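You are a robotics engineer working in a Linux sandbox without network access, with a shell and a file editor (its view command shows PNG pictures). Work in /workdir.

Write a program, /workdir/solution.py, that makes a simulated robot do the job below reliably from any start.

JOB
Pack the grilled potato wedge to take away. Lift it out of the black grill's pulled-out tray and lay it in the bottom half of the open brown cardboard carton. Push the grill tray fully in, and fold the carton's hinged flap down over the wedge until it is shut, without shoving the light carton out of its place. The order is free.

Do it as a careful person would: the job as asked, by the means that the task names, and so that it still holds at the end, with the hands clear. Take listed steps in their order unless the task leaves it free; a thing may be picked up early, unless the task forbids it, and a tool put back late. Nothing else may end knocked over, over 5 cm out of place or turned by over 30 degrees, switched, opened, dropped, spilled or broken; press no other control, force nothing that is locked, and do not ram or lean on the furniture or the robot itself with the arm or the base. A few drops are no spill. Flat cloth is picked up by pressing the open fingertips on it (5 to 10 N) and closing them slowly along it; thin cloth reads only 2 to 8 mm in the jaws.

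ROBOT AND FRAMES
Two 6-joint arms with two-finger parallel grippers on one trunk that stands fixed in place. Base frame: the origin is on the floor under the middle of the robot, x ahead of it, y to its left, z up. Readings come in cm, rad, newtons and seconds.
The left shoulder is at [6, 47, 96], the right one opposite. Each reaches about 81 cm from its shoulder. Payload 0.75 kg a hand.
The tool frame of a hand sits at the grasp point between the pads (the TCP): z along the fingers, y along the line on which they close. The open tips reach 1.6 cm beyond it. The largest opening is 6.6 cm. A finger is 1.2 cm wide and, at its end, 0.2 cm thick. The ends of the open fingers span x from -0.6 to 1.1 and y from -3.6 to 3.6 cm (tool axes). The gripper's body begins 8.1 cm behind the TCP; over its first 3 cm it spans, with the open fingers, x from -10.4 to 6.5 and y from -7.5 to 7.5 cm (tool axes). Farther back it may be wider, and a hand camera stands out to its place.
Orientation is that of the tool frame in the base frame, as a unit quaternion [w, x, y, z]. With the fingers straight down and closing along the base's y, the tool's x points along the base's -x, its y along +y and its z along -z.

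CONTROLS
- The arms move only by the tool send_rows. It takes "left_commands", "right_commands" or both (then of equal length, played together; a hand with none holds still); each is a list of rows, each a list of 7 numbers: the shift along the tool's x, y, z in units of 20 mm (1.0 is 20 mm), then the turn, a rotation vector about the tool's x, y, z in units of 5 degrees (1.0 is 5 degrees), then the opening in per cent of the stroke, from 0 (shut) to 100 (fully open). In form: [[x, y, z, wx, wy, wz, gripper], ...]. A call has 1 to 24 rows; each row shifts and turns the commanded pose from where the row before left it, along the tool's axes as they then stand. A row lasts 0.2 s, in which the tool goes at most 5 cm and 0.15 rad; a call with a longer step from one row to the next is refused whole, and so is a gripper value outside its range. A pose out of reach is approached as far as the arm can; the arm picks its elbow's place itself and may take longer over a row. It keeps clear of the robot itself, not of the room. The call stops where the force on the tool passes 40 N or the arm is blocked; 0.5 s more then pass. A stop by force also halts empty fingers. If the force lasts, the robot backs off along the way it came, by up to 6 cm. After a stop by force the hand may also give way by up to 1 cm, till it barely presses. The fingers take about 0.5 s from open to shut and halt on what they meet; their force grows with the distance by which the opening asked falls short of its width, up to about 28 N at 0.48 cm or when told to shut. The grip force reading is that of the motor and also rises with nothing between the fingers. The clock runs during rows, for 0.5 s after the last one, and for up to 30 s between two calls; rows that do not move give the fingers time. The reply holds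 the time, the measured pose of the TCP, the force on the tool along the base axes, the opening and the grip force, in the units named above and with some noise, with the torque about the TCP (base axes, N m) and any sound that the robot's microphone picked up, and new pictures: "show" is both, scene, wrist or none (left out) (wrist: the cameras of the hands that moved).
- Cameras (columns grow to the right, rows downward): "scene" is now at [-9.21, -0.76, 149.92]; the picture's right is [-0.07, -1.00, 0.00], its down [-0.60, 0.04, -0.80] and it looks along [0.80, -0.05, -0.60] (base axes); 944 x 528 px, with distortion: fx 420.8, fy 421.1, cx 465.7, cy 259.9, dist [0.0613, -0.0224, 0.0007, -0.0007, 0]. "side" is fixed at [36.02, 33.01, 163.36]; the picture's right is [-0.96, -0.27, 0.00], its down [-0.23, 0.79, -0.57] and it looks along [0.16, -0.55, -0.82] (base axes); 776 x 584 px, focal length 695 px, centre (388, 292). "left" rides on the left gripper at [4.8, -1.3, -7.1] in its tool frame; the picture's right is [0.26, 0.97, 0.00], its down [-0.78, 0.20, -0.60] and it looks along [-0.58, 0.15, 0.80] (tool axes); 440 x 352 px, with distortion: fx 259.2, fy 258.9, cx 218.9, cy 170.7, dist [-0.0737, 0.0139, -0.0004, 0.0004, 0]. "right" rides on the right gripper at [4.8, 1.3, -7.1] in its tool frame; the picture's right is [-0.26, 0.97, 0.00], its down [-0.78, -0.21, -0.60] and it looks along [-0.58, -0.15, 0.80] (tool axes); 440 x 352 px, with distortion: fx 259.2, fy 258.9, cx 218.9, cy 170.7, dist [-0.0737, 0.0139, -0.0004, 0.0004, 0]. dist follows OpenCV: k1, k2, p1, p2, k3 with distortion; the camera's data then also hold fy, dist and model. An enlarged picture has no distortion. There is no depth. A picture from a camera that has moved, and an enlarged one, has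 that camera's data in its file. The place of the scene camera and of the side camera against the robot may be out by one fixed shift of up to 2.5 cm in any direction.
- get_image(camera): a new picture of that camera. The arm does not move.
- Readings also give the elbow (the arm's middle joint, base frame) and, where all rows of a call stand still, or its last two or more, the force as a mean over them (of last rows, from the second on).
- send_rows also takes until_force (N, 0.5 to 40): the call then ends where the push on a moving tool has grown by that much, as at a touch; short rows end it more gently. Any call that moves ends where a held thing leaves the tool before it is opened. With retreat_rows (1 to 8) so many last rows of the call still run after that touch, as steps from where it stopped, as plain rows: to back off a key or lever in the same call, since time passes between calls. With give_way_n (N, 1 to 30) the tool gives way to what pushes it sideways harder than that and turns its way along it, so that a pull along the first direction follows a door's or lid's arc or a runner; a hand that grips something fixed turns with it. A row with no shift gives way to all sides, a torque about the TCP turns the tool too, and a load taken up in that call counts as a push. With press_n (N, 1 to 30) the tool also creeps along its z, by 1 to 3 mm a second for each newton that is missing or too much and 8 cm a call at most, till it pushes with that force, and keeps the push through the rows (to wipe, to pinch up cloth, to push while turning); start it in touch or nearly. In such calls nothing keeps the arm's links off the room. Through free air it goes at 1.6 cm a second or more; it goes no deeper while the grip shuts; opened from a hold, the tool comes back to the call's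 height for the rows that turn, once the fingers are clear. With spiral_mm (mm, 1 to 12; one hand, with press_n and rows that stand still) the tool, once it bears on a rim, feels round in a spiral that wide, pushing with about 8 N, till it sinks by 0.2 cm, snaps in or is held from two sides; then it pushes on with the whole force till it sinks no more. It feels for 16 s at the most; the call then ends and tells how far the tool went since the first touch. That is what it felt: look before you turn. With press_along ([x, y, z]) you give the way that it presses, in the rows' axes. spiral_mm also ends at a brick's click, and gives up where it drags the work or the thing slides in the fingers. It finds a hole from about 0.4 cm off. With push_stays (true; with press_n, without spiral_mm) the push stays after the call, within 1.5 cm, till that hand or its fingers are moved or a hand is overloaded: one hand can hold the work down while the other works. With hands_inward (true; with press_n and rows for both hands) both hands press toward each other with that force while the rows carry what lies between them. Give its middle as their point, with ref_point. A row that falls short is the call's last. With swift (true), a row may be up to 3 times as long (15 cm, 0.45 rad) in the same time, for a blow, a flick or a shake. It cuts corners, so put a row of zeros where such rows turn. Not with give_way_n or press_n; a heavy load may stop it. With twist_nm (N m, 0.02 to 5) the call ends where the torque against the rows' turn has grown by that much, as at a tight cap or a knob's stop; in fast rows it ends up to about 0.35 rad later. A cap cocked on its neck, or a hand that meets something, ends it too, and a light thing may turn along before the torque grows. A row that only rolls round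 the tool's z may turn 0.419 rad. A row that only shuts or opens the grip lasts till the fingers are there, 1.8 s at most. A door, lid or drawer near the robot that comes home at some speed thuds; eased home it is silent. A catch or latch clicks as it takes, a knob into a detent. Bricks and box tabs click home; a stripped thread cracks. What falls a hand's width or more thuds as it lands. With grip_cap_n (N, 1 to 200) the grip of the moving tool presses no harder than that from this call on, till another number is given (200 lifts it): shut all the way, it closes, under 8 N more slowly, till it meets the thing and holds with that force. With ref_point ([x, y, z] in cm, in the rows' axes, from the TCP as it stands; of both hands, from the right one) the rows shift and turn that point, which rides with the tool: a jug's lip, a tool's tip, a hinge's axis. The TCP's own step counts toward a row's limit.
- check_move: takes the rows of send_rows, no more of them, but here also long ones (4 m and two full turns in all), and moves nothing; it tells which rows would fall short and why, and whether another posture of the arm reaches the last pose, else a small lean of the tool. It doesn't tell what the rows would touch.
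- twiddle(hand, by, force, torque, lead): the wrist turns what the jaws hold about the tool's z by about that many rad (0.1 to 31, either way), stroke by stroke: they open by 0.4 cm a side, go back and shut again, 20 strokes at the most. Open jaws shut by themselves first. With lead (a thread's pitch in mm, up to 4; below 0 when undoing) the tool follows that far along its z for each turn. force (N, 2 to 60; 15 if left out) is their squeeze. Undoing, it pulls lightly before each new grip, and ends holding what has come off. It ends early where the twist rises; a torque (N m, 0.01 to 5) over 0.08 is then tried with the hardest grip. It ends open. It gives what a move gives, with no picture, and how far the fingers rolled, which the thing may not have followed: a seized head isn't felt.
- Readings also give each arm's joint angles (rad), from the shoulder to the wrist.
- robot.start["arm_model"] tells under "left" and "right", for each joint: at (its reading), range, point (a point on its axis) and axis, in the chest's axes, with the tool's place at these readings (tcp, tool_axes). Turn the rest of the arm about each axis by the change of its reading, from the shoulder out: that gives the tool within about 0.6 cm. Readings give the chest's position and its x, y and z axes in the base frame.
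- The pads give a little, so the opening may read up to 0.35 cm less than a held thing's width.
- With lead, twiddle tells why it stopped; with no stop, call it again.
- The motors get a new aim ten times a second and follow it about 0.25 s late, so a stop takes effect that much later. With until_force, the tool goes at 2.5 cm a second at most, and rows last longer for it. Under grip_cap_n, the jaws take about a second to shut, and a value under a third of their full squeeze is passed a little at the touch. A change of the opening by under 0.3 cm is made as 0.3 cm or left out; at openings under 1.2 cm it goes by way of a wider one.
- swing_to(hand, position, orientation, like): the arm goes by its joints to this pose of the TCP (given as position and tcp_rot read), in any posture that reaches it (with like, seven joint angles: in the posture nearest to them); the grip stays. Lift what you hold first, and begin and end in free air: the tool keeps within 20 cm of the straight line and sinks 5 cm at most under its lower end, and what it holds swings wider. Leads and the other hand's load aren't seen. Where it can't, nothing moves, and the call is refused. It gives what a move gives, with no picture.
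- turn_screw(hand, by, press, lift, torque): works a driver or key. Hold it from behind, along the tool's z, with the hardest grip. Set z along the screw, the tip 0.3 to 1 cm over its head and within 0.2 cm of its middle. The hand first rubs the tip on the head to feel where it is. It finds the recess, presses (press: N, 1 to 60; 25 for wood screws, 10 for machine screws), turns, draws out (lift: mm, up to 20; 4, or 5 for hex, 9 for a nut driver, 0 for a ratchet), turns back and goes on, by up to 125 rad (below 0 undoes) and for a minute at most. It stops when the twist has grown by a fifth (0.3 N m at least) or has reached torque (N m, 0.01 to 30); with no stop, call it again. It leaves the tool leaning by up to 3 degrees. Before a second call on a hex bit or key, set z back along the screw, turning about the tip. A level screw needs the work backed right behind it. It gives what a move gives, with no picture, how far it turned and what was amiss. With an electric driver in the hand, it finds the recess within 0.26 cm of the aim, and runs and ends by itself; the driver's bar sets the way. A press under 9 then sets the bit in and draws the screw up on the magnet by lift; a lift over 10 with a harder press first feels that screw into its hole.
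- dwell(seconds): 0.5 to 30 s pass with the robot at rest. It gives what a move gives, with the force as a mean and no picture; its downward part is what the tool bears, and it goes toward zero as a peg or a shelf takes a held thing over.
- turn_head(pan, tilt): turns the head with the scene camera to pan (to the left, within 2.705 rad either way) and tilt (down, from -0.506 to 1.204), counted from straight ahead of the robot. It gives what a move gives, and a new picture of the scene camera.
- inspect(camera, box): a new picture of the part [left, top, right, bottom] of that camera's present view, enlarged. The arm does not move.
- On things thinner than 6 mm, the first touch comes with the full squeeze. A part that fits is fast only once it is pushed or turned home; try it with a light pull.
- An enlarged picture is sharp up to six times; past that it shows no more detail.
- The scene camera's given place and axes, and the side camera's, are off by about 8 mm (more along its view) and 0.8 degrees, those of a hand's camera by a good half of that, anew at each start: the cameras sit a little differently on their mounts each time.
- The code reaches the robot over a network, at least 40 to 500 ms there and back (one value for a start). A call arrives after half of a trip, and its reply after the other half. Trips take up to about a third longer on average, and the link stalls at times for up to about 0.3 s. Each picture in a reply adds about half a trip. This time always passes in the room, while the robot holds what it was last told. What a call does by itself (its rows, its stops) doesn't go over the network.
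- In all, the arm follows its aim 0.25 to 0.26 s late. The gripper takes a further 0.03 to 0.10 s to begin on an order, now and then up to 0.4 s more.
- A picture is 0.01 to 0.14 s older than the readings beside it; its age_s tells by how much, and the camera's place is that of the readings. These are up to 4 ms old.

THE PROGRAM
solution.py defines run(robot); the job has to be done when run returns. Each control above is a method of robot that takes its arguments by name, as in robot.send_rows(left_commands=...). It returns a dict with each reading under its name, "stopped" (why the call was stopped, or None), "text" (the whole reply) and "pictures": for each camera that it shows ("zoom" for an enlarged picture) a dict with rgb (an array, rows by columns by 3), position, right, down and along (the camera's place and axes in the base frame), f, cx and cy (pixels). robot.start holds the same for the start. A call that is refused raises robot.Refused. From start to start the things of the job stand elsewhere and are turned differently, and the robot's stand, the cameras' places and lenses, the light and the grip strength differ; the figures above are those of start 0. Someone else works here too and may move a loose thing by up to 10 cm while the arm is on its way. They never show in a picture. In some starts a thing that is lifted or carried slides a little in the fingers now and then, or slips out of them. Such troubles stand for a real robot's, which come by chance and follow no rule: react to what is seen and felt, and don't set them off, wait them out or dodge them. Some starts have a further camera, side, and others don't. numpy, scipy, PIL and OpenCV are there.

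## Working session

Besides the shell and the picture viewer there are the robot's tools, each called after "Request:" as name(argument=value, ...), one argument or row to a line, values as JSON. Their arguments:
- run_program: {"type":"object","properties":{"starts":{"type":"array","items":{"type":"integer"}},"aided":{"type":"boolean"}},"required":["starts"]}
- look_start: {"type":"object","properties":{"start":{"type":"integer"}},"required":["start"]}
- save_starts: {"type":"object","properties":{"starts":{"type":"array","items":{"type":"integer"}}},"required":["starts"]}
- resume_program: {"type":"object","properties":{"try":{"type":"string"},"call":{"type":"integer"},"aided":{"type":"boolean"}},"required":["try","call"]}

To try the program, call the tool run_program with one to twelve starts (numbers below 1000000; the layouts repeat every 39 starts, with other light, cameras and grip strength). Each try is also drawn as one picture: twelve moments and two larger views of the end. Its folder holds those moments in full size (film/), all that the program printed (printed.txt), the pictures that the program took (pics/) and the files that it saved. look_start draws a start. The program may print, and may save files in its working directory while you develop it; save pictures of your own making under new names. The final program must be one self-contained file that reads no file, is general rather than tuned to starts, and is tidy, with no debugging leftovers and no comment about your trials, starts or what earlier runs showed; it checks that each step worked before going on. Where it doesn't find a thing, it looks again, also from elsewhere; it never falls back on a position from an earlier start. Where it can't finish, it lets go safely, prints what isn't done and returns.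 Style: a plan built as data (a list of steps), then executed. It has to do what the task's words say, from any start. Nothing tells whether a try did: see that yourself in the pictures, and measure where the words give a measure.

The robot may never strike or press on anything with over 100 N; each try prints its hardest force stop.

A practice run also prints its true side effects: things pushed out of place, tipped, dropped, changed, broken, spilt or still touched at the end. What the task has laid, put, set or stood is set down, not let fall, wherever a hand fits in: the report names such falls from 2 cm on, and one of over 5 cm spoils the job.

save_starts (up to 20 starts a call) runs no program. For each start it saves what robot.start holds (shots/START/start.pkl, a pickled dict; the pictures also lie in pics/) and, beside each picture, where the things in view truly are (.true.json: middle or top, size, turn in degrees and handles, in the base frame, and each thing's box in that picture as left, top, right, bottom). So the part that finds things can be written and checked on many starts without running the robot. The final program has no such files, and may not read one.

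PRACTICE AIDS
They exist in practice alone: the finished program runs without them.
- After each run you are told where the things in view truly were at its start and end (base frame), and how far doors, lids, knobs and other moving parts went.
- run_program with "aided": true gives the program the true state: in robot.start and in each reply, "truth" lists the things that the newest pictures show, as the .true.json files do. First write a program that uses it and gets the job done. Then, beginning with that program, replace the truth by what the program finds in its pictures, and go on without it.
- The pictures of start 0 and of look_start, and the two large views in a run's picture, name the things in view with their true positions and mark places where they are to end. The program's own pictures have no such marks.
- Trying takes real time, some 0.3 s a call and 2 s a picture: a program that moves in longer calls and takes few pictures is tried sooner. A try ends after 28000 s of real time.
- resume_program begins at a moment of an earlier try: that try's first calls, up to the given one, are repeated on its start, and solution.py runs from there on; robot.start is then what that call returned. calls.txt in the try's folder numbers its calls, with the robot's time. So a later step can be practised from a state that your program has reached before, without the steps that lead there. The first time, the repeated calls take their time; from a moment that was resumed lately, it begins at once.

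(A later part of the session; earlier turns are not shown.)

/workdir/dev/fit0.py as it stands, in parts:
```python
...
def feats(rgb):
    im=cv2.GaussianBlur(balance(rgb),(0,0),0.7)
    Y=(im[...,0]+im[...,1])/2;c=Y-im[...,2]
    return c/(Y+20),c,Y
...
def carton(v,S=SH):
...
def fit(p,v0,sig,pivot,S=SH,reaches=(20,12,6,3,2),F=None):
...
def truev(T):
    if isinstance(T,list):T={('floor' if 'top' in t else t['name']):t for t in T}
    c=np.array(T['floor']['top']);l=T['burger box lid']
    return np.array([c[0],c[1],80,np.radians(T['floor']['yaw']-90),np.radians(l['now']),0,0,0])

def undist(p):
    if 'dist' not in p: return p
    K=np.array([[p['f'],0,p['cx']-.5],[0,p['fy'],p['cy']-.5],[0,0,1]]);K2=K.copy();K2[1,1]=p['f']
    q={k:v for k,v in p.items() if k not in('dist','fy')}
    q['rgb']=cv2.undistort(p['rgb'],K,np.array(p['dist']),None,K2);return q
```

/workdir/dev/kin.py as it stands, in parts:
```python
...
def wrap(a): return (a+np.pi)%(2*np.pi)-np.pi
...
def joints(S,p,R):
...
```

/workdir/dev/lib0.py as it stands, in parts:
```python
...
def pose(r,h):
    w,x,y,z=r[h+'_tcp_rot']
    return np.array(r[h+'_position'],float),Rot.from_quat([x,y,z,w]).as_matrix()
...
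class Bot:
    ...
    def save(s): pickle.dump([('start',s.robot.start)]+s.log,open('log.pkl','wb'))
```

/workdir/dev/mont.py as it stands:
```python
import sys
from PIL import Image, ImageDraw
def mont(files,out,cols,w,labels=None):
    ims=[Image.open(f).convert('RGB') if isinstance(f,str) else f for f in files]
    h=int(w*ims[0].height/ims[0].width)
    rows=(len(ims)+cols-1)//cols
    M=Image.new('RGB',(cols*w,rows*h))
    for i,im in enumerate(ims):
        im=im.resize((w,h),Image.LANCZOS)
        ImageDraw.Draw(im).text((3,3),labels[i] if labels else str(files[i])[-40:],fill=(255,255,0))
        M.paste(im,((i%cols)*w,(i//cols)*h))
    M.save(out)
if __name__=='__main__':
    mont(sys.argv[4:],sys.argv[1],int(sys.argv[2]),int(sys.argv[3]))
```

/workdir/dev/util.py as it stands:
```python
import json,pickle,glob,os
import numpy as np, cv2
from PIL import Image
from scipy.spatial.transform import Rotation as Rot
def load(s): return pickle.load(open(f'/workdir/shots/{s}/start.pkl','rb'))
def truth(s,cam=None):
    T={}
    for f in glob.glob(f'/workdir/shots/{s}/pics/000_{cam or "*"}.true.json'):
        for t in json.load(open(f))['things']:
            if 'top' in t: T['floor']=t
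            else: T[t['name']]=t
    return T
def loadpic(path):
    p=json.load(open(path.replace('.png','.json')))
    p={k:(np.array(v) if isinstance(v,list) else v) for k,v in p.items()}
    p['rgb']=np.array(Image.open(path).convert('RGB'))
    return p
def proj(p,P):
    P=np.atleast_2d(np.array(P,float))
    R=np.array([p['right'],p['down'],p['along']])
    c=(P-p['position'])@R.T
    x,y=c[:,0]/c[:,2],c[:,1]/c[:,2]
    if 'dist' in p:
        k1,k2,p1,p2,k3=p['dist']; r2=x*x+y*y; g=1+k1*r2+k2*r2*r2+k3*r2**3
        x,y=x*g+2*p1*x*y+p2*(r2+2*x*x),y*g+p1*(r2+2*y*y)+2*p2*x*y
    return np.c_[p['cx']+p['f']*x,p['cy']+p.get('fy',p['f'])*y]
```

```bash
cd /workdir; cat > dev/t_lag.py <<'E'
import sys,pickle;sys.path.insert(0,'/workdir/dev')
from kin import *
from lib0 import pose
import cv2
im=np.full((1200,1800,3),255,np.uint8)
for k,s in enumerate(range(4)):
    L=pickle.load(open(f'/workdir/runs/006_start{s}/lag.pkl','rb'))
    E=[];Q=[]
    for h,(pc,Rc),r in L:
        S=np.array([6,47*(1 if h=='left' else -1),96.]);p,R=pose(r,h)
        qc,_=joints(S,pc,Rc);qm,_=joints(S,p,R);E.append(wrap(qm-qc));Q.append(qc)
    E=np.degrees(E);Q=np.degrees(Q)
    if s==0:
        for i in list(range(25,50)):print(i,Q[i].round(1),E[i].round(2),pose(L[i][2],L[i][0])[0]-L[i][1][0])
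    for j in range(6):
        y0=100+200*j;cv2.line(im,(0,y0),(1800,y0),(0,0,0))
        cv2.polylines(im,[np.c_[np.arange(len(E))*12,y0-E[:,j]*40].astype(np.int32)],False,[(255,0,0),(0,160,0),(0,0,255),(0,150,200)][k],1,cv2.LINE_AA)
        for i in range(6):cv2.line(im,(i*300,0),(i*300,1200),(180,180,180))
cv2.imwrite('/workdir/dev/m1.png',im)
E
python3 dev/t_lag.py
```

```text
25 [27.6 35.  49.4  0.  95.6  0. ] [-0.24 -0.93  0.92  0.22 -0.04  0.24] [-0.29 -0.29  0.29]
26 [27.6 34.8 51.6  0.  93.6  0. ] [-0.18 -0.45 -0.77  0.2   0.57  0.19] [ 0.02 -0.08  0.77]
27 [27.6 34.7 53.7  0.  91.6 -0. ] [-0.18 -0.37 -0.71  0.2   0.44  0.18] [ 0.07 -0.05  0.68]
28 [27.6 34.8 51.6  0.  93.6  0. ] [-0.17 -0.37  0.36  0.22 -0.04  0.2 ] [-0.1  -0.12  0.12]
29 [27.6 35.  49.4  0.  95.6  0. ] [-0.17 -0.31  0.25  0.22  0.01  0.21] [-0.08 -0.11  0.13]
30 [27.6 35.3 47.   0.  97.7  0. ] [-0.18 -0.34  0.48  0.25 -0.09  0.2 ] [-0.11 -0.13  0.03]
31 [27.6 35.7 44.4  0.  99.8  0. ] [-0.19 -0.58  0.58  0.23 -0.06  0.2 ] [-0.17 -0.18  0.18]
32 [ 27.6  36.2  41.7   0.  102.1   0. ] [-0.19 -0.44  0.4   0.23 -0.01  0.21] [-0.12 -0.15  0.16]
33 [27.6 35.7 44.4  0.  99.8  0. ] [-0.15  0.11 -0.84  0.2   0.56  0.24] [ 0.06 -0.03  0.34]
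34 [27.6 35.3 47.   0.  97.7  0. ] [-0.19  0.32 -0.74  0.25  0.48  0.09] [ 0.11 -0.02  0.12]
35 [27.6 35.  49.4  0.  95.6  0. ] [-0.14  0.58 -0.67  0.22  0.51 -0.02] [ 0.11  0.01 -0.13]
36 [27.6 34.8 51.6  0.  93.6  0. ] [-0.19  0.64 -0.22  0.27  0.21 -0.07] [ 0.09 -0.02 -0.42]
37 [27.6 34.7 53.7  0.  91.6 -0. ] [-0.19  0.82 -0.75  0.27  0.57 -0.08] [ 0.15  0.01 -0.29]
38 [27.6 37.1 49.9  0.  93.  -0. ] [-0.19 -0.57  0.75  0.36 -0.15 -0.07] [-0.21 -0.14  0.09]
39 [27.6 39.6 45.8  0.  94.6  0. ] [-0.16 -0.66  0.84  0.34 -0.26 -0.03] [-0.2  -0.13  0.13]
40 [27.6 37.1 49.9  0.  93.  -0. ] [-0.16  1.78 -0.59  0.24  0.28 -0.05] [ 0.25  0.08 -1.2 ]
41 [27.6 34.7 53.7  0.  91.6 -0. ] [-0.18  1.91 -0.56  0.27  0.24 -0.08] [ 0.28  0.08 -1.29]
42 [27.6 32.5 57.3  0.  90.3 -0. ] [-0.2   1.95 -0.53  0.27  0.16 -0.1 ] [ 0.31  0.08 -1.31]
43 [27.6 30.3 60.6  0.  89.1 -0. ] [-0.19  1.78 -0.45  0.24  0.15 -0.1 ] [ 0.28  0.07 -1.18]
44 [27.6 32.5 57.3  0.  90.3 -0. ] [-0.16 -0.29  0.39  0.25 -0.04 -0.06] [-0.11 -0.11  0.03]
45 [27.6 34.7 53.7  0.  91.6 -0. ] [-0.15 -0.41  0.38  0.33 -0.05 -0.04] [-0.13 -0.08  0.14]
46 [28.9 34.7 53.7  0.  91.6  1.2] [-0.34 -0.31  0.23  0.33 -0.   -0.34] [-0.02 -0.2   0.14]
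47 [30.1 34.8 53.5  0.  91.6  2.4] [-0.43 -0.36  0.19  0.33  0.08 -0.43] [ 0.01 -0.27  0.2 ]
48 [28.9 34.7 53.7  0.  91.6  1.2] [ 0.04 -0.23  0.04  0.33  0.1   0.15] [-0.14  0.09  0.17]
49 [27.6 34.7 53.7  0.  91.6 -0. ] [ 0.02 -0.15 -0.12  0.33  0.19  0.13] [-0.1   0.1   0.19]
```

View /workdir/dev/m1.png

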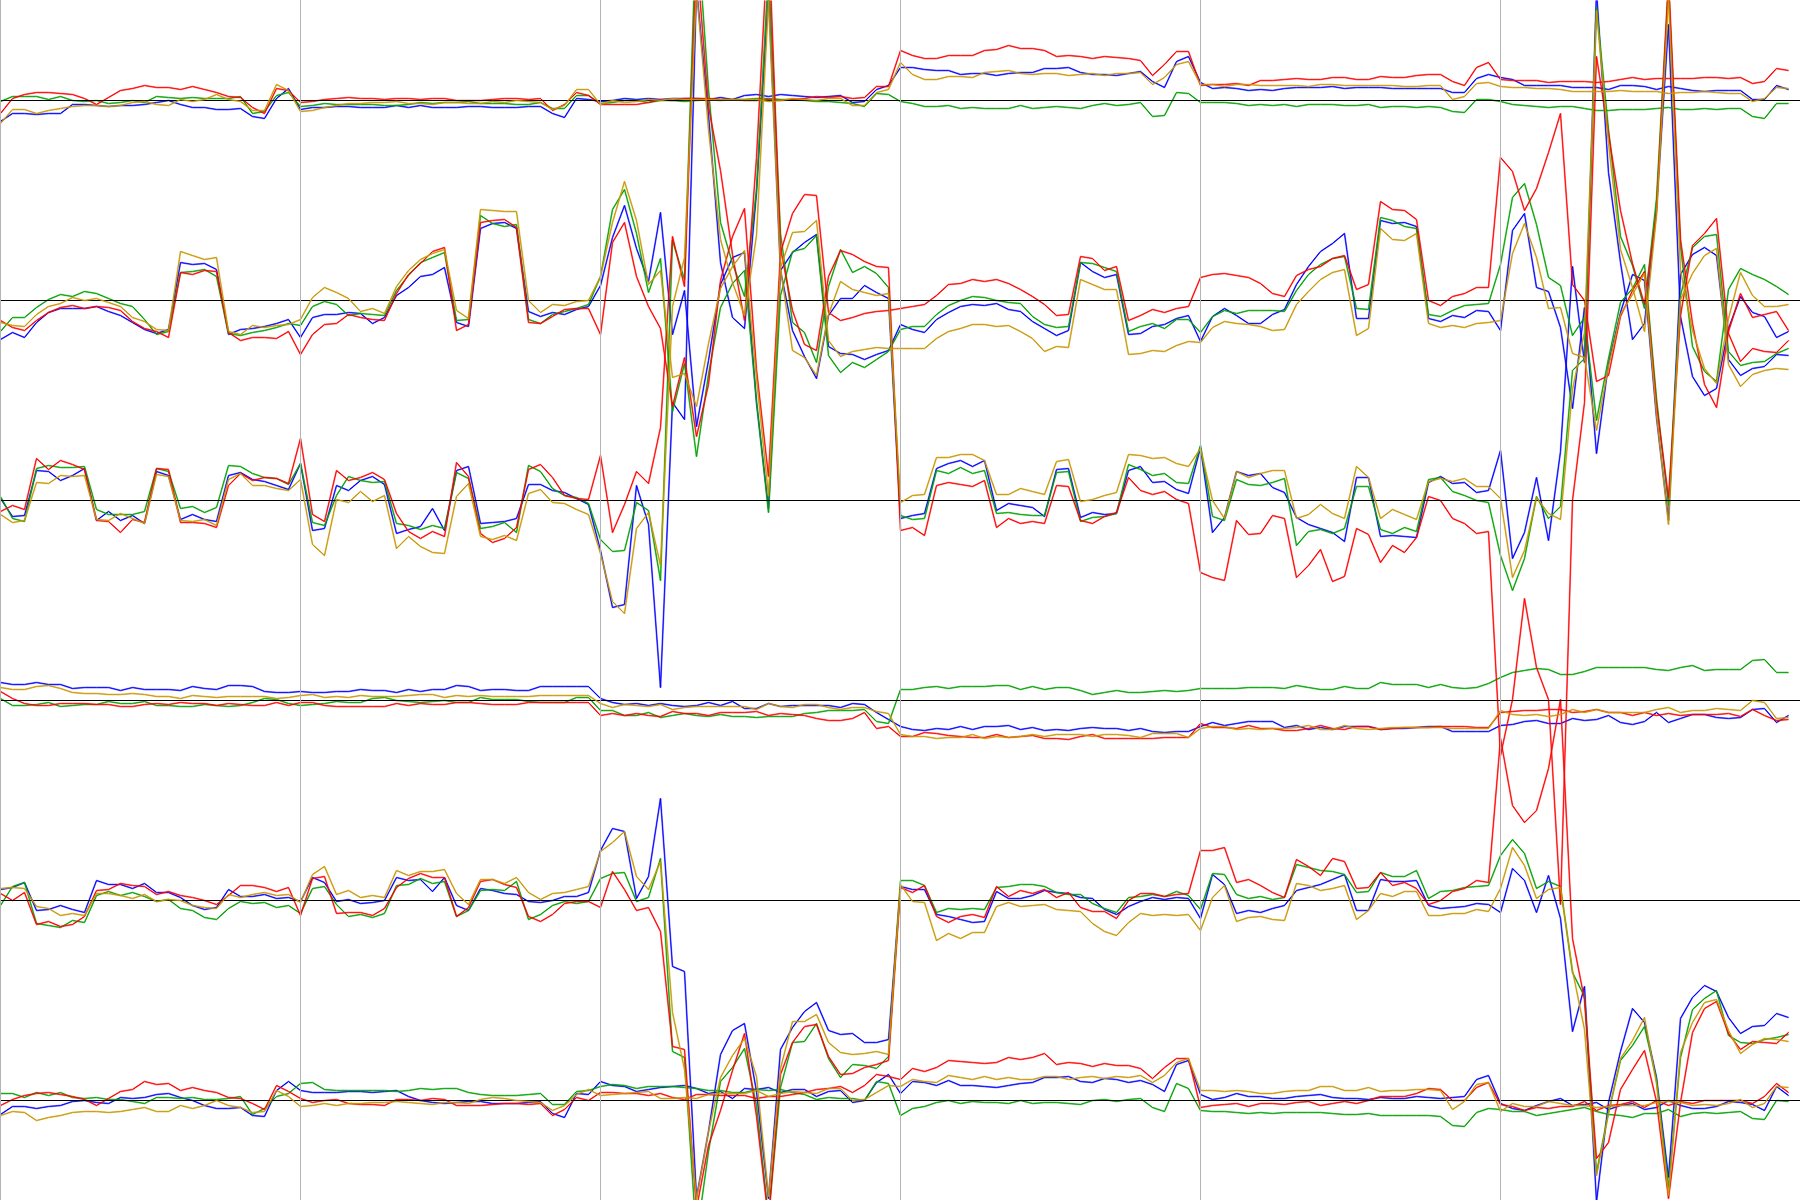

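```bash
cd /workdir; cat > dev/t_grill0.py <<'E'
from fit0 import *
from mont import mont
ims=[];ims2=[]
for s in range(10):
    L=pickle.load(open(f'/workdir/runs/006_start{s}/log.pkl','rb'));D={t:r for t,r in L}
    T={('floor' if 'top' in t else t['name']):t for t in D['head']['truth']}
    t=truev(T);p=D['carton']['pictures']['zoom']
    F=feats(p['rgb']);m=np.where(F[0]>0.26,1,-1).astype(np.float32)
    M=np.zeros(m.shape,np.uint8);v=t.copy()
    for P in carton(v): cv2.fillConvexPoly(M,cv2.convexHull(proj(p,P).astype(np.int32)),1)
    c=cv2.matchTemplate(np.pad(m,100),M.astype(np.float32),cv2.TM_CCORR);dy,dx=np.array(np.unravel_index(c.argmax(),c.shape))-100
    d=np.linalg.norm(t[:3]-p['position']);v[:3]+=(dx*p['right']+dy*p['down'])*d/p['f']
    v,res,qw=fit(p,v,np.array([3,3,3,.1,.1,1e-4,1e-4,1e-4]),p['position'],F=F)
    off=v[:3]-t[:3];print(s,off.round(2),np.degrees(v[3:5]-t[3:5]).round(1))
    g=np.array(T['grill tray']['centre'])+[21.3,1.2,0];g[2]=0
    a=np.radians(4);u=np.array([np.cos(a),np.sin(a),0]);w=np.cross(Z,u)
    p=D['grill']['pictures']['zoom']
    for z,out in((89.2,ims),(83.8,ims2)):
        A,B=np.meshgrid(np.arange(20,-40,-.1),np.arange(28,-28,-.1),indexing='ij')
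        P=g+off+A[...,None]*u+B[...,None]*w+z*Z
        U=proj(p,P.reshape(-1,3)).reshape(*A.shape,2).astype(np.float32)-.5
        im=cv2.remap(p['rgb'],U[...,0],U[...,1],cv2.INTER_LINEAR)
        im=(255*(im/255.)**0.6).astype(np.uint8)
        cv2.rectangle(im,(80,75),(480,325),(255,0,0),1)
        out.append(Image.fromarray(im))
mont(ims,'/workdir/dev/m1.png',5,400,list(map(str,range(10))));mont(ims2[:6],'/workdir/dev/m2.png',3,560,list(map(str,range(10))))
E
cd dev; python3 t_grill0.py
```

```text
0 [-0.18 -1.09 -2.72] [0.1 0.1]
1 [0.97 0.72 0.61] [ 0.2 -0.4]
2 [ 1.24  1.26 -0.15] [-0.1  0.7]
3 [ 1.97  1.49 -1.31] [ 0.5 -0.1]
4 [ 0.49  3.11 -1.03] [0.7 0.2]
5 [ 0.45 -1.03  0.16] [-0.3  0.1]
6 [ 1.39 -0.74 -1.84] [-0.3 -0.1]
7 [-1.54 -1.57 -1.92] [-0.1  0. ]
8 [-2.47 -0.95 -1.41] [0.3 0.3]
9 [-0.49  2.04 -0.97] [ 0.7 -0.4]
```

View /workdir/dev/m1.png

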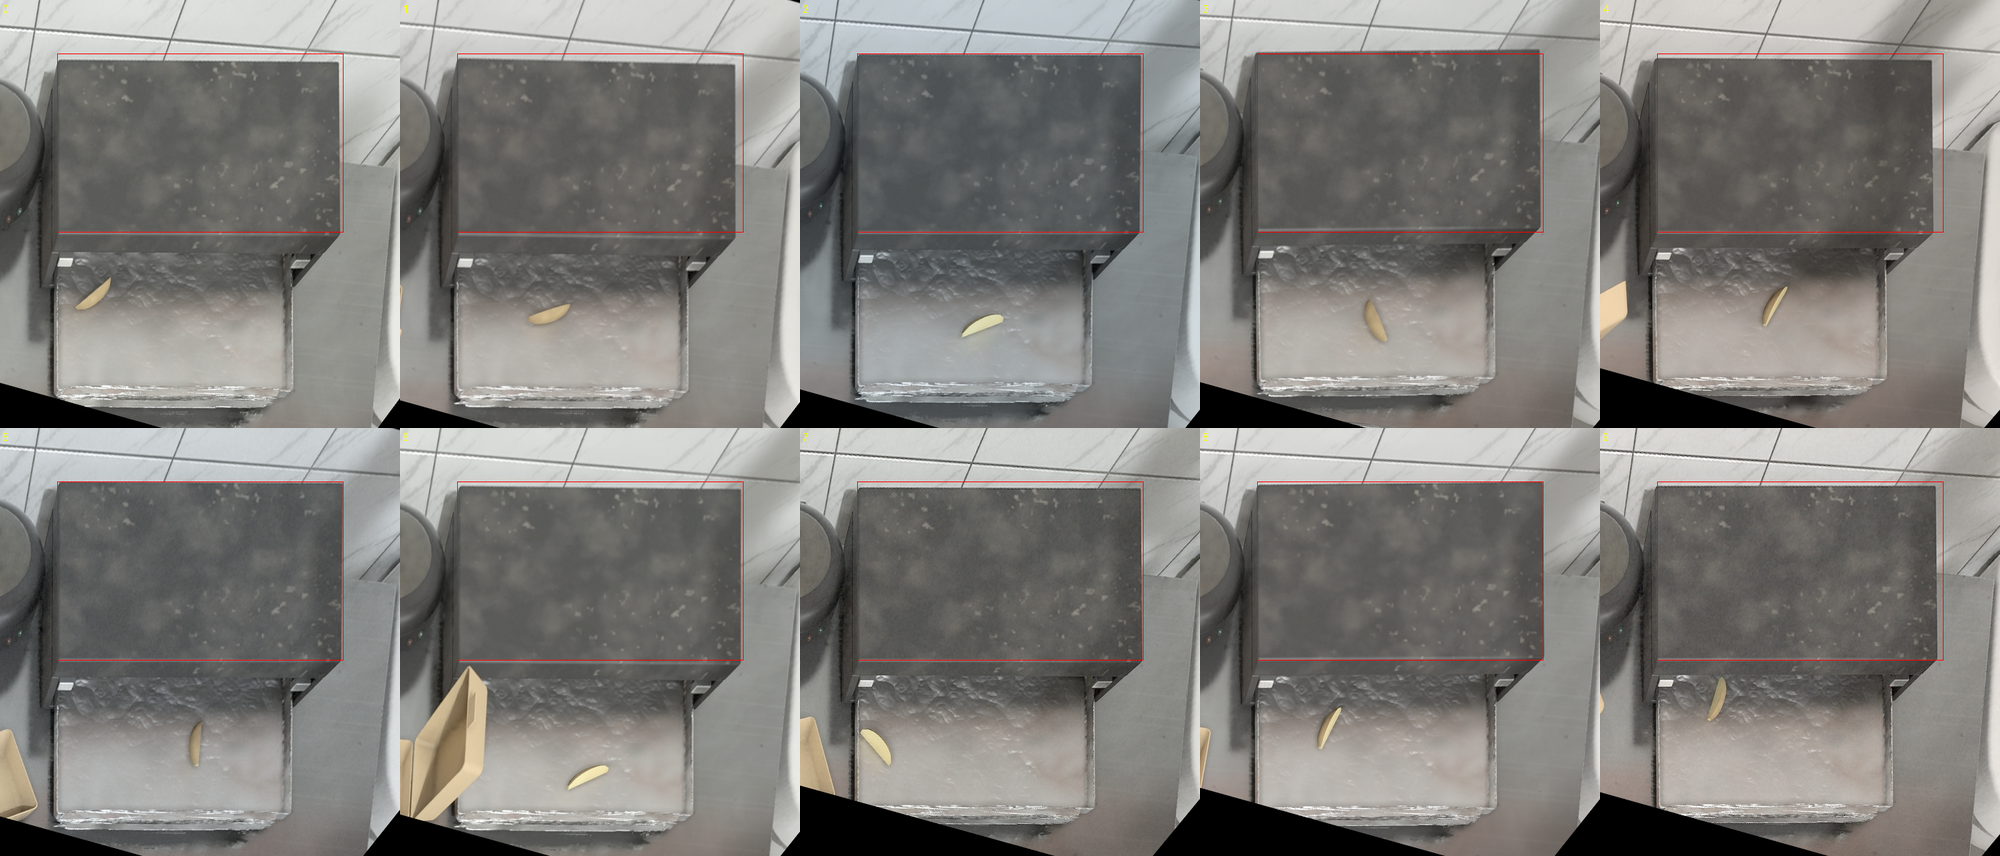

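View /workdir/dev/m2.png

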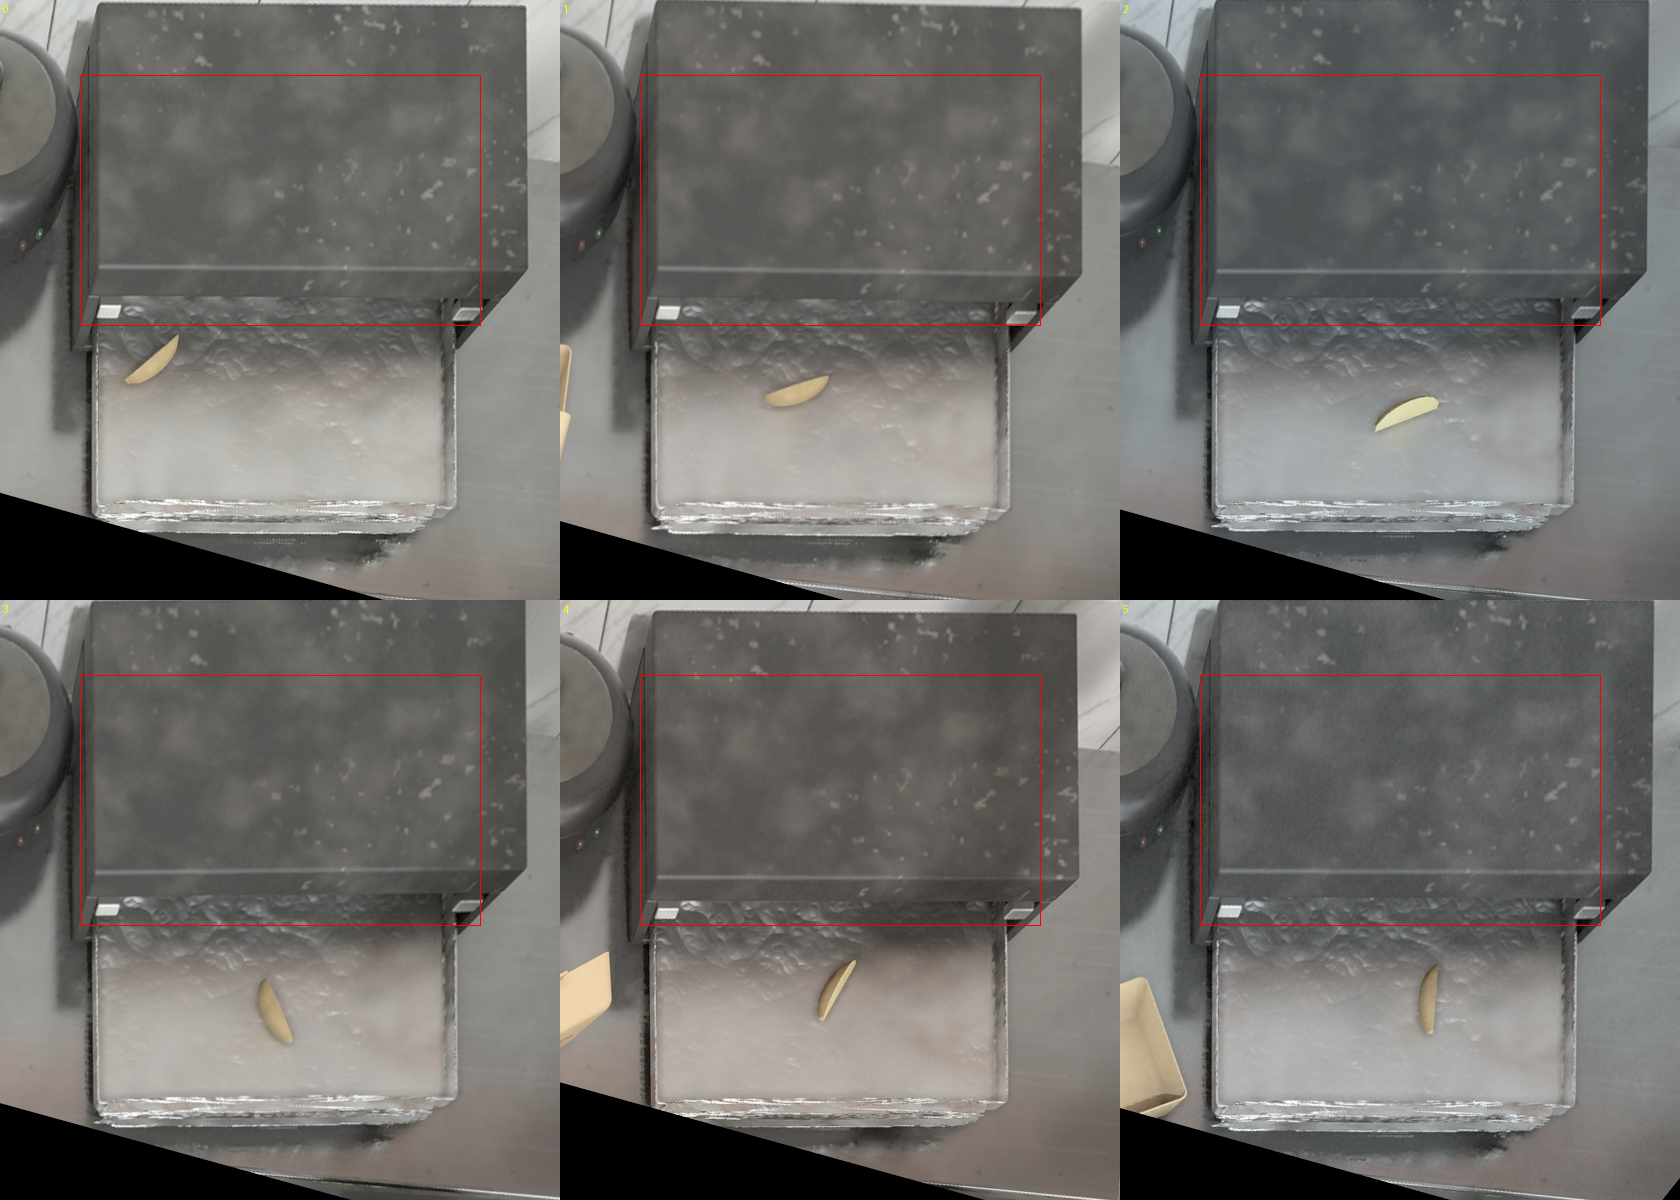

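```bash
cd /workdir; python3 - <<'E'
import sys;sys.path.insert(0,'dev')
from util import *
from mont import mont
ims=[]
for s in (7,9):
    L=pickle.load(open(f'runs/006_start{s}/log.pkl','rb'));D={t:r for t,r in L}
    for p in (D['head']['pictures']['scene'],L[0][1]['pictures']['side']):
        im=(255*(p['rgb']/255.)**0.6).astype(np.uint8).copy()
        for z,c in((83.3,(255,0,0)),(88.5,(0,255,0))):
            for x in (14,18):
                u=proj(p,[[x,y,z] for y in np.arange(-55,56,5)]);
                for a in u: cv2.circle(im,tuple(a.astype(int).tolist()),2,c,-1)
        ims.append(Image.fromarray(im).resize((944,int(944*im.shape[0]/im.shape[1]))))
M=Image.new('RGB',(1888,710))
M.paste(ims[0],(0,0));M.paste(ims[1],(944,0));M.save('dev/m1.png')
E
```

```text
(no output)
```

View /workdir/dev/m1.png

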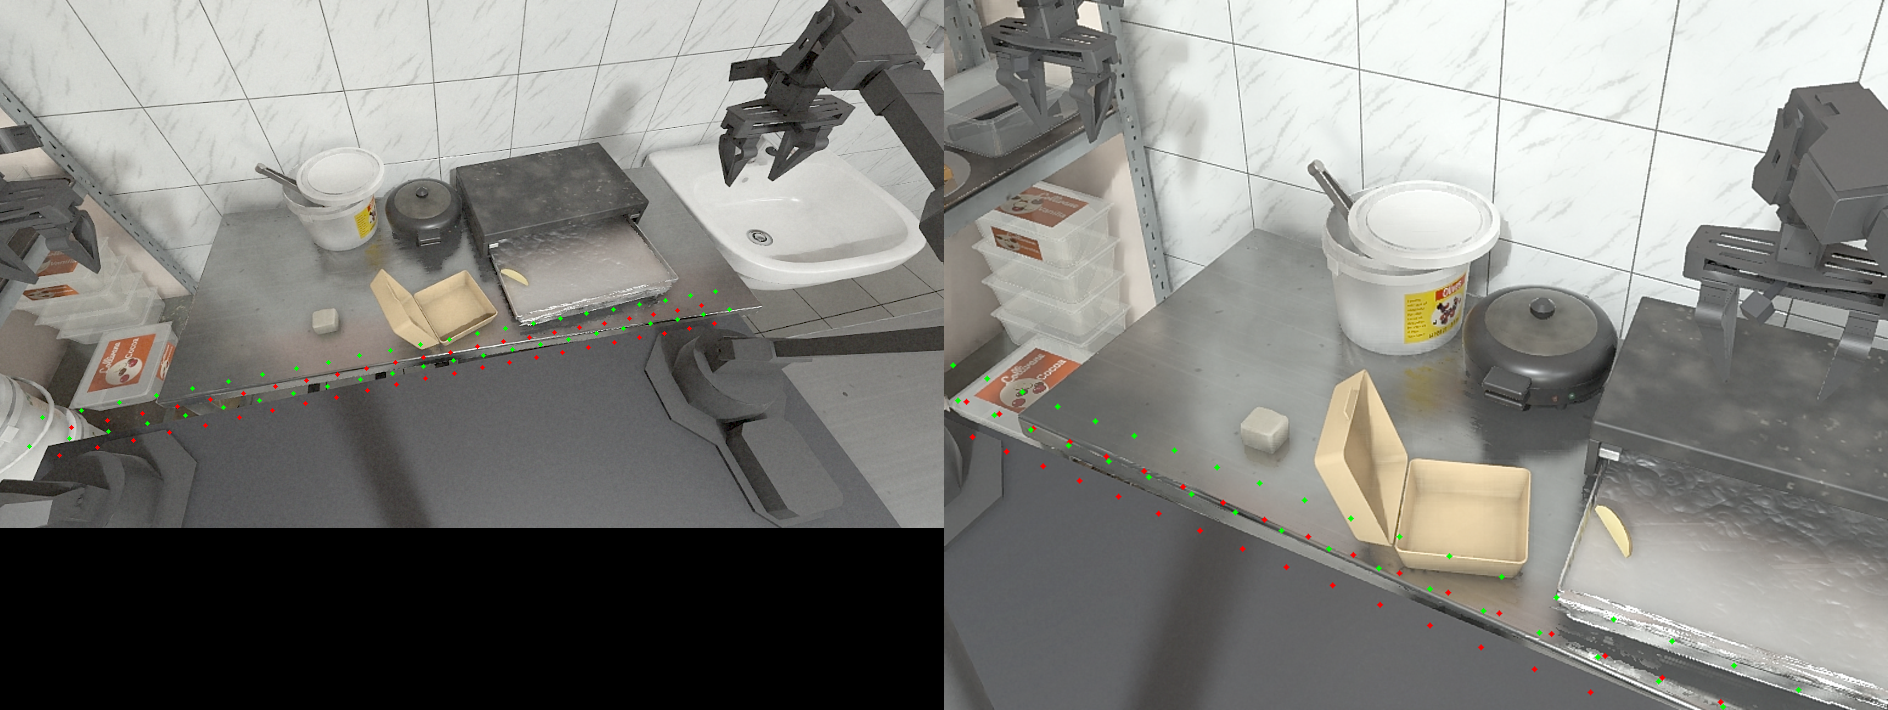

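```bash
cd /workdir; python3 - <<'E'
import sys;sys.path.insert(0,'dev')
from util import *
from mont import mont
ims=[]
S=sorted(range(20),key=lambda s:-load(s)['pictures']['side']['position'][0])
for s in S[:3]:
    p=load(s)['pictures']['side'];print(s,p['position'])
    im=(255*(p['rgb']/255.)**0.6).astype(np.uint8).copy()
    for x,z,c in((16,83.3,(255,0,0)),(13.5,88.5,(0,255,0))):
        u=proj(p,[[x,y,z] for y in np.arange(-55,56,5)]);
        for a in u: cv2.circle(im,tuple(a.astype(int).tolist()),2,c,-1)
    ims.append(Image.fromarray(im))
mont(ims,'dev/m1.png',3,600,['']*3)
E
```

```text
1 [ 63.95  61.47 163.53]
18 [ 56.64  44.68 145.9 ]
4 [ 55.42  46.94 176.26]
```

View /workdir/dev/m1.png

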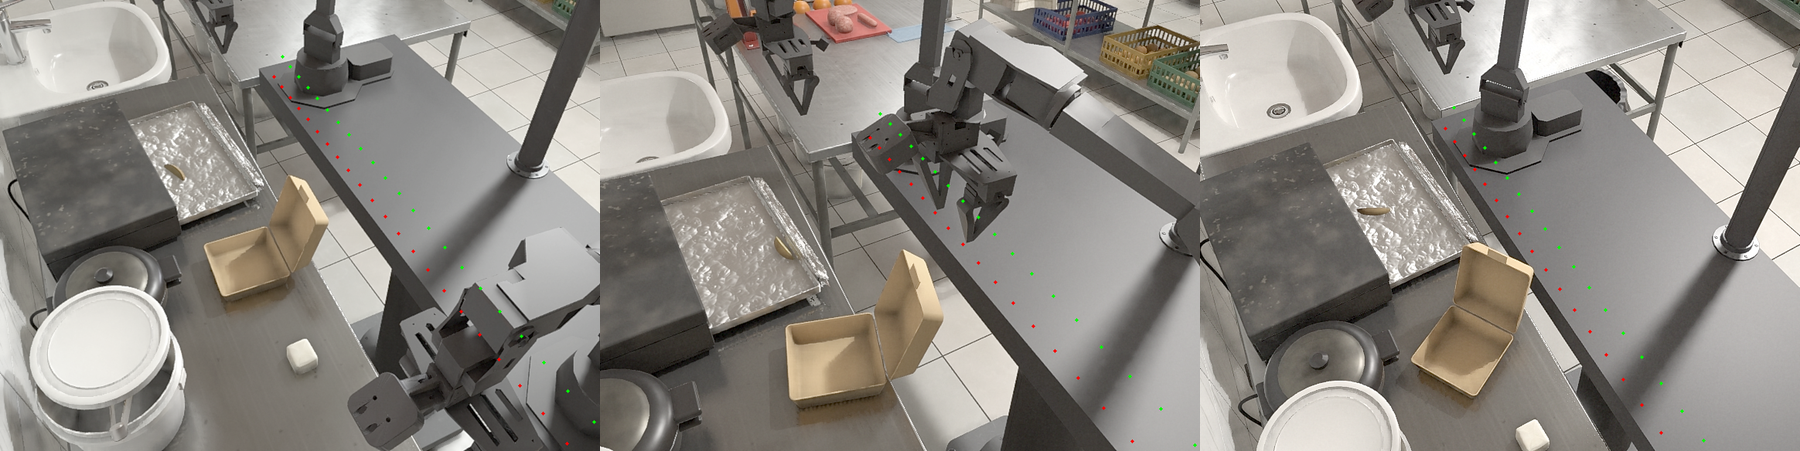

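```bash
cd /workdir; python3 - <<'E'
import sys;sys.path.insert(0,'dev')
from fit0 import *
from mont import mont
from lib0 import pose
ims=[]
for s in (1,3,7,10,13,16):
    d=load(s);p=undist(d['pictures']['right']);t,R=pose(d,'right')
    im=cv2.resize((255*(p['rgb']/255.)**0.6).astype(np.uint8),None,fx=1.5,fy=1.5,interpolation=cv2.INTER_CUBIC)
    w=d['right_width']/2
    for sg in(1,-1):
        for q in([-0.3,w,1.6],[0.9,w,1.6],[-2.95,w,-4.7],[-2.95,w+2.8,-4.7]):
            u=proj(p,t+R@(np.array(q)*[1,sg,1]))[0]*1.5;cv2.circle(im,tuple(u.astype(int).tolist()),2,(255,0,0),-1)
    ims.append(Image.fromarray(im))
mont(ims,'dev/m1.png',3,660,['']*6)
E
```

```text
(no output)
```

View /workdir/dev/m1.png

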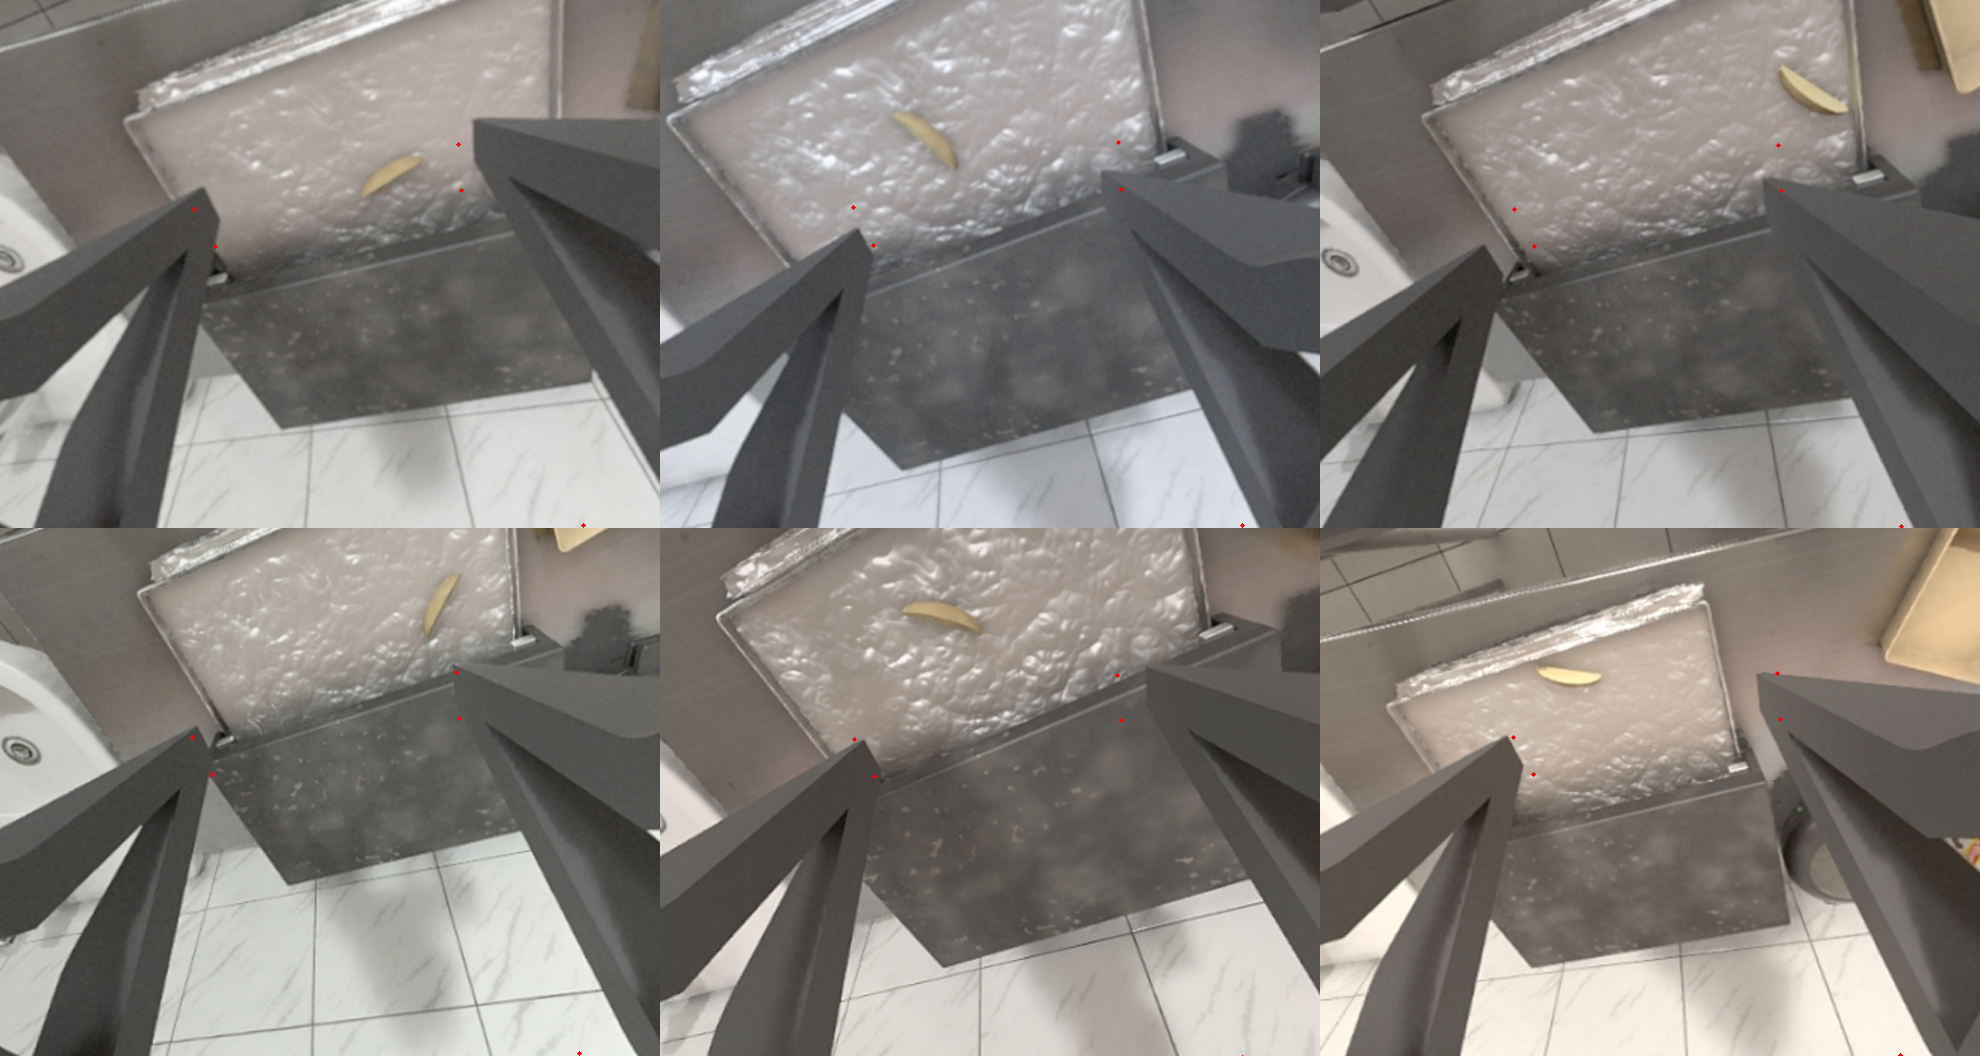

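```bash
cd /workdir; cat > dev/t_finger.py <<'E'
from fit0 import *
from mont import mont
from lib0 import pose
from scipy.optimize import minimize
np.set_printoptions(precision=2,suppress=True,linewidth=190)
D=[]
for s in range(20):
    d=load(s)
    for h in('right','left'):
        p=undist(d['pictures'][h]);t,R=pose(d,h)
        q=dict(p);q['position']=R.T@(p['position']-t)
        for k in('right','down','along'):q[k]=R.T@p[k]
        Y=np.log(p['rgb'].mean(2)+15).astype(np.float32)
        G={sg:[cv2.Sobel(cv2.GaussianBlur(Y,(0,0),sg),cv2.CV_32F,*o,ksize=1)*sg for o in((1,0),(0,1))] for sg in(1.2,3)}
        D.append((q,G,d[h+'_width']/2))
def edges(m,w):
    xa,xb,x2,x3,y3,y2=m;out=[]
    for s in(1,-1):
        loop=np.array([[x2,w+y2,-2.5],[xb,w,1.6],[xa,w,1.6],[xa,w+.2,1.6],[x3,w+y3,-1.5]])*[1,s,1]
        out+=[(loop[0],loop[1],20,s),(loop[1],loop[2],8,s),(loop[3],loop[4],20,s)]
    return out
def score(q,G,w,m,T,sg):
    tot=0;A=np.array([q['right'],q['down'],q['along']])
    for a,b,n,s in edges(m,w):
        P=a+np.linspace(.05,.95,n)[:,None]*(b-a)
        c=(P[None]-q['position']-T[:,None])@A.T;u=c[...,:2]/c[...,2:]*q['f']+[q['cx']-.5,q['cy']-.5]
        d=u[:,-1]-u[:,0];d/=np.linalg.norm(d,axis=1)[:,None];nn=s*np.c_[d[:,1],-d[:,0]]
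        g=sum(map_coordinates(G[sg][k],[u[...,1],u[...,0]],order=1)*nn[:,k:k+1] for k in(0,1))
        tot=tot+np.tanh(np.maximum(g,-0.5*g)/0.15).sum(1)
    return tot
def grid(r,n):
    a=np.linspace(-r,r,n);return np.stack(np.meshgrid(a,a,a),-1).reshape(-1,3)
def locate(q,G,w,m):
    T=grid(1.4,15);t=T[score(q,G,w,m,T,3).argmax()]
    for r,sg in((.3,3),(.16,1.2),(.06,1.2)):
        T=t+grid(r,7);sc=score(q,G,w,m,T,sg);t=T[sc.argmax()]
    return t,sc.max()
m=np.array([.9,-.3,-2.0,1.9,1.5,0])
for it in range(4):
    TT=[locate(*d,m) for d in D];T=np.array([t for t,_ in TT]);print(m,T.mean(0),T.std(0),np.array([s for _,s in TT]).round())
    sg=3 if it<2 else 1.2
    m[2:]=minimize(lambda x:-sum(score(*d,np.r_[m[:2],x],t[None],sg)[0] for d,t in zip(D,T)),m[2:],method='Nelder-Mead',options=dict(maxfev=120,initial_simplex=m[2:]+np.r_[np.zeros((1,4)),np.eye(4)*.15])).x
ims=[]
for (q,G,w),t in list(zip(D,T))[:20]:
    im=(255*(q['rgb']/255.)**0.6).astype(np.uint8).copy()
    for a,b,n,s in edges(m,w):
        for u in proj(q,a+np.linspace(0,1,n//2)[:,None]*(b-a)-t):cv2.circle(im,tuple(u.astype(int).tolist()),1,(255,0,0),-1)
    ims.append(Image.fromarray(im))
mont(ims,'/workdir/dev/m1.png',5,380,['']*20)
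E
cd dev; time python3 t_finger.py
```

```text
[ 0.9 -0.3 -2.   1.9  1.5  0. ] [ 0.03 -0.03 -0.14] [0.52 0.44 0.79] [49. 56. 45. 44. 38. 52. 35. 34. 44. 47. 46. 48. 44. 44. 50. 45. 47. 39. 36. 34. 43. 49. 42. 50. 36. 51. 30. 43. 41. 36. 49. 54. 45. 43. 42. 59. 45. 49. 36. 43.]
[ 0.9  -0.3  -0.86  1.97  0.74  0.19] [ 0.11 -0.06  0.1 ] [0.35 0.32 0.52] [51. 68. 62. 72. 57. 74. 53. 66. 59. 85. 59. 76. 76. 73. 56. 72. 62. 71. 39. 54. 57. 81. 61. 75. 52. 64. 45. 80. 66. 74. 67. 65. 66. 65. 66. 64. 74. 72. 59. 80.]
[ 0.9  -0.3  -1.11  2.15 -0.29  0.29] [ 0.06 -0.04  0.17] [0.35 0.3  0.43] [67. 71. 68. 77. 64. 83. 61. 74. 65. 88. 65. 84. 70. 73. 59. 81. 68. 77. 57. 65. 66. 86. 68. 80. 59. 71. 58. 86. 67. 82. 67. 70. 67. 66. 69. 69. 80. 81. 78. 82.]
[ 0.9  -0.3  -1.2   2.13 -0.29  0.32] [ 0.03 -0.02  0.23] [0.34 0.29 0.43] [68. 71. 69. 78. 65. 84. 62. 75. 66. 89. 64. 84. 71. 73. 60. 81. 68. 77. 57. 61. 67. 87. 68. 61. 60. 73. 60. 86. 69. 82. 68. 71. 67. 68. 70. 70. 80. 82. 78. 82.]
real	0m18.063s
user	0m17.487s
sys	0m0.759s
```

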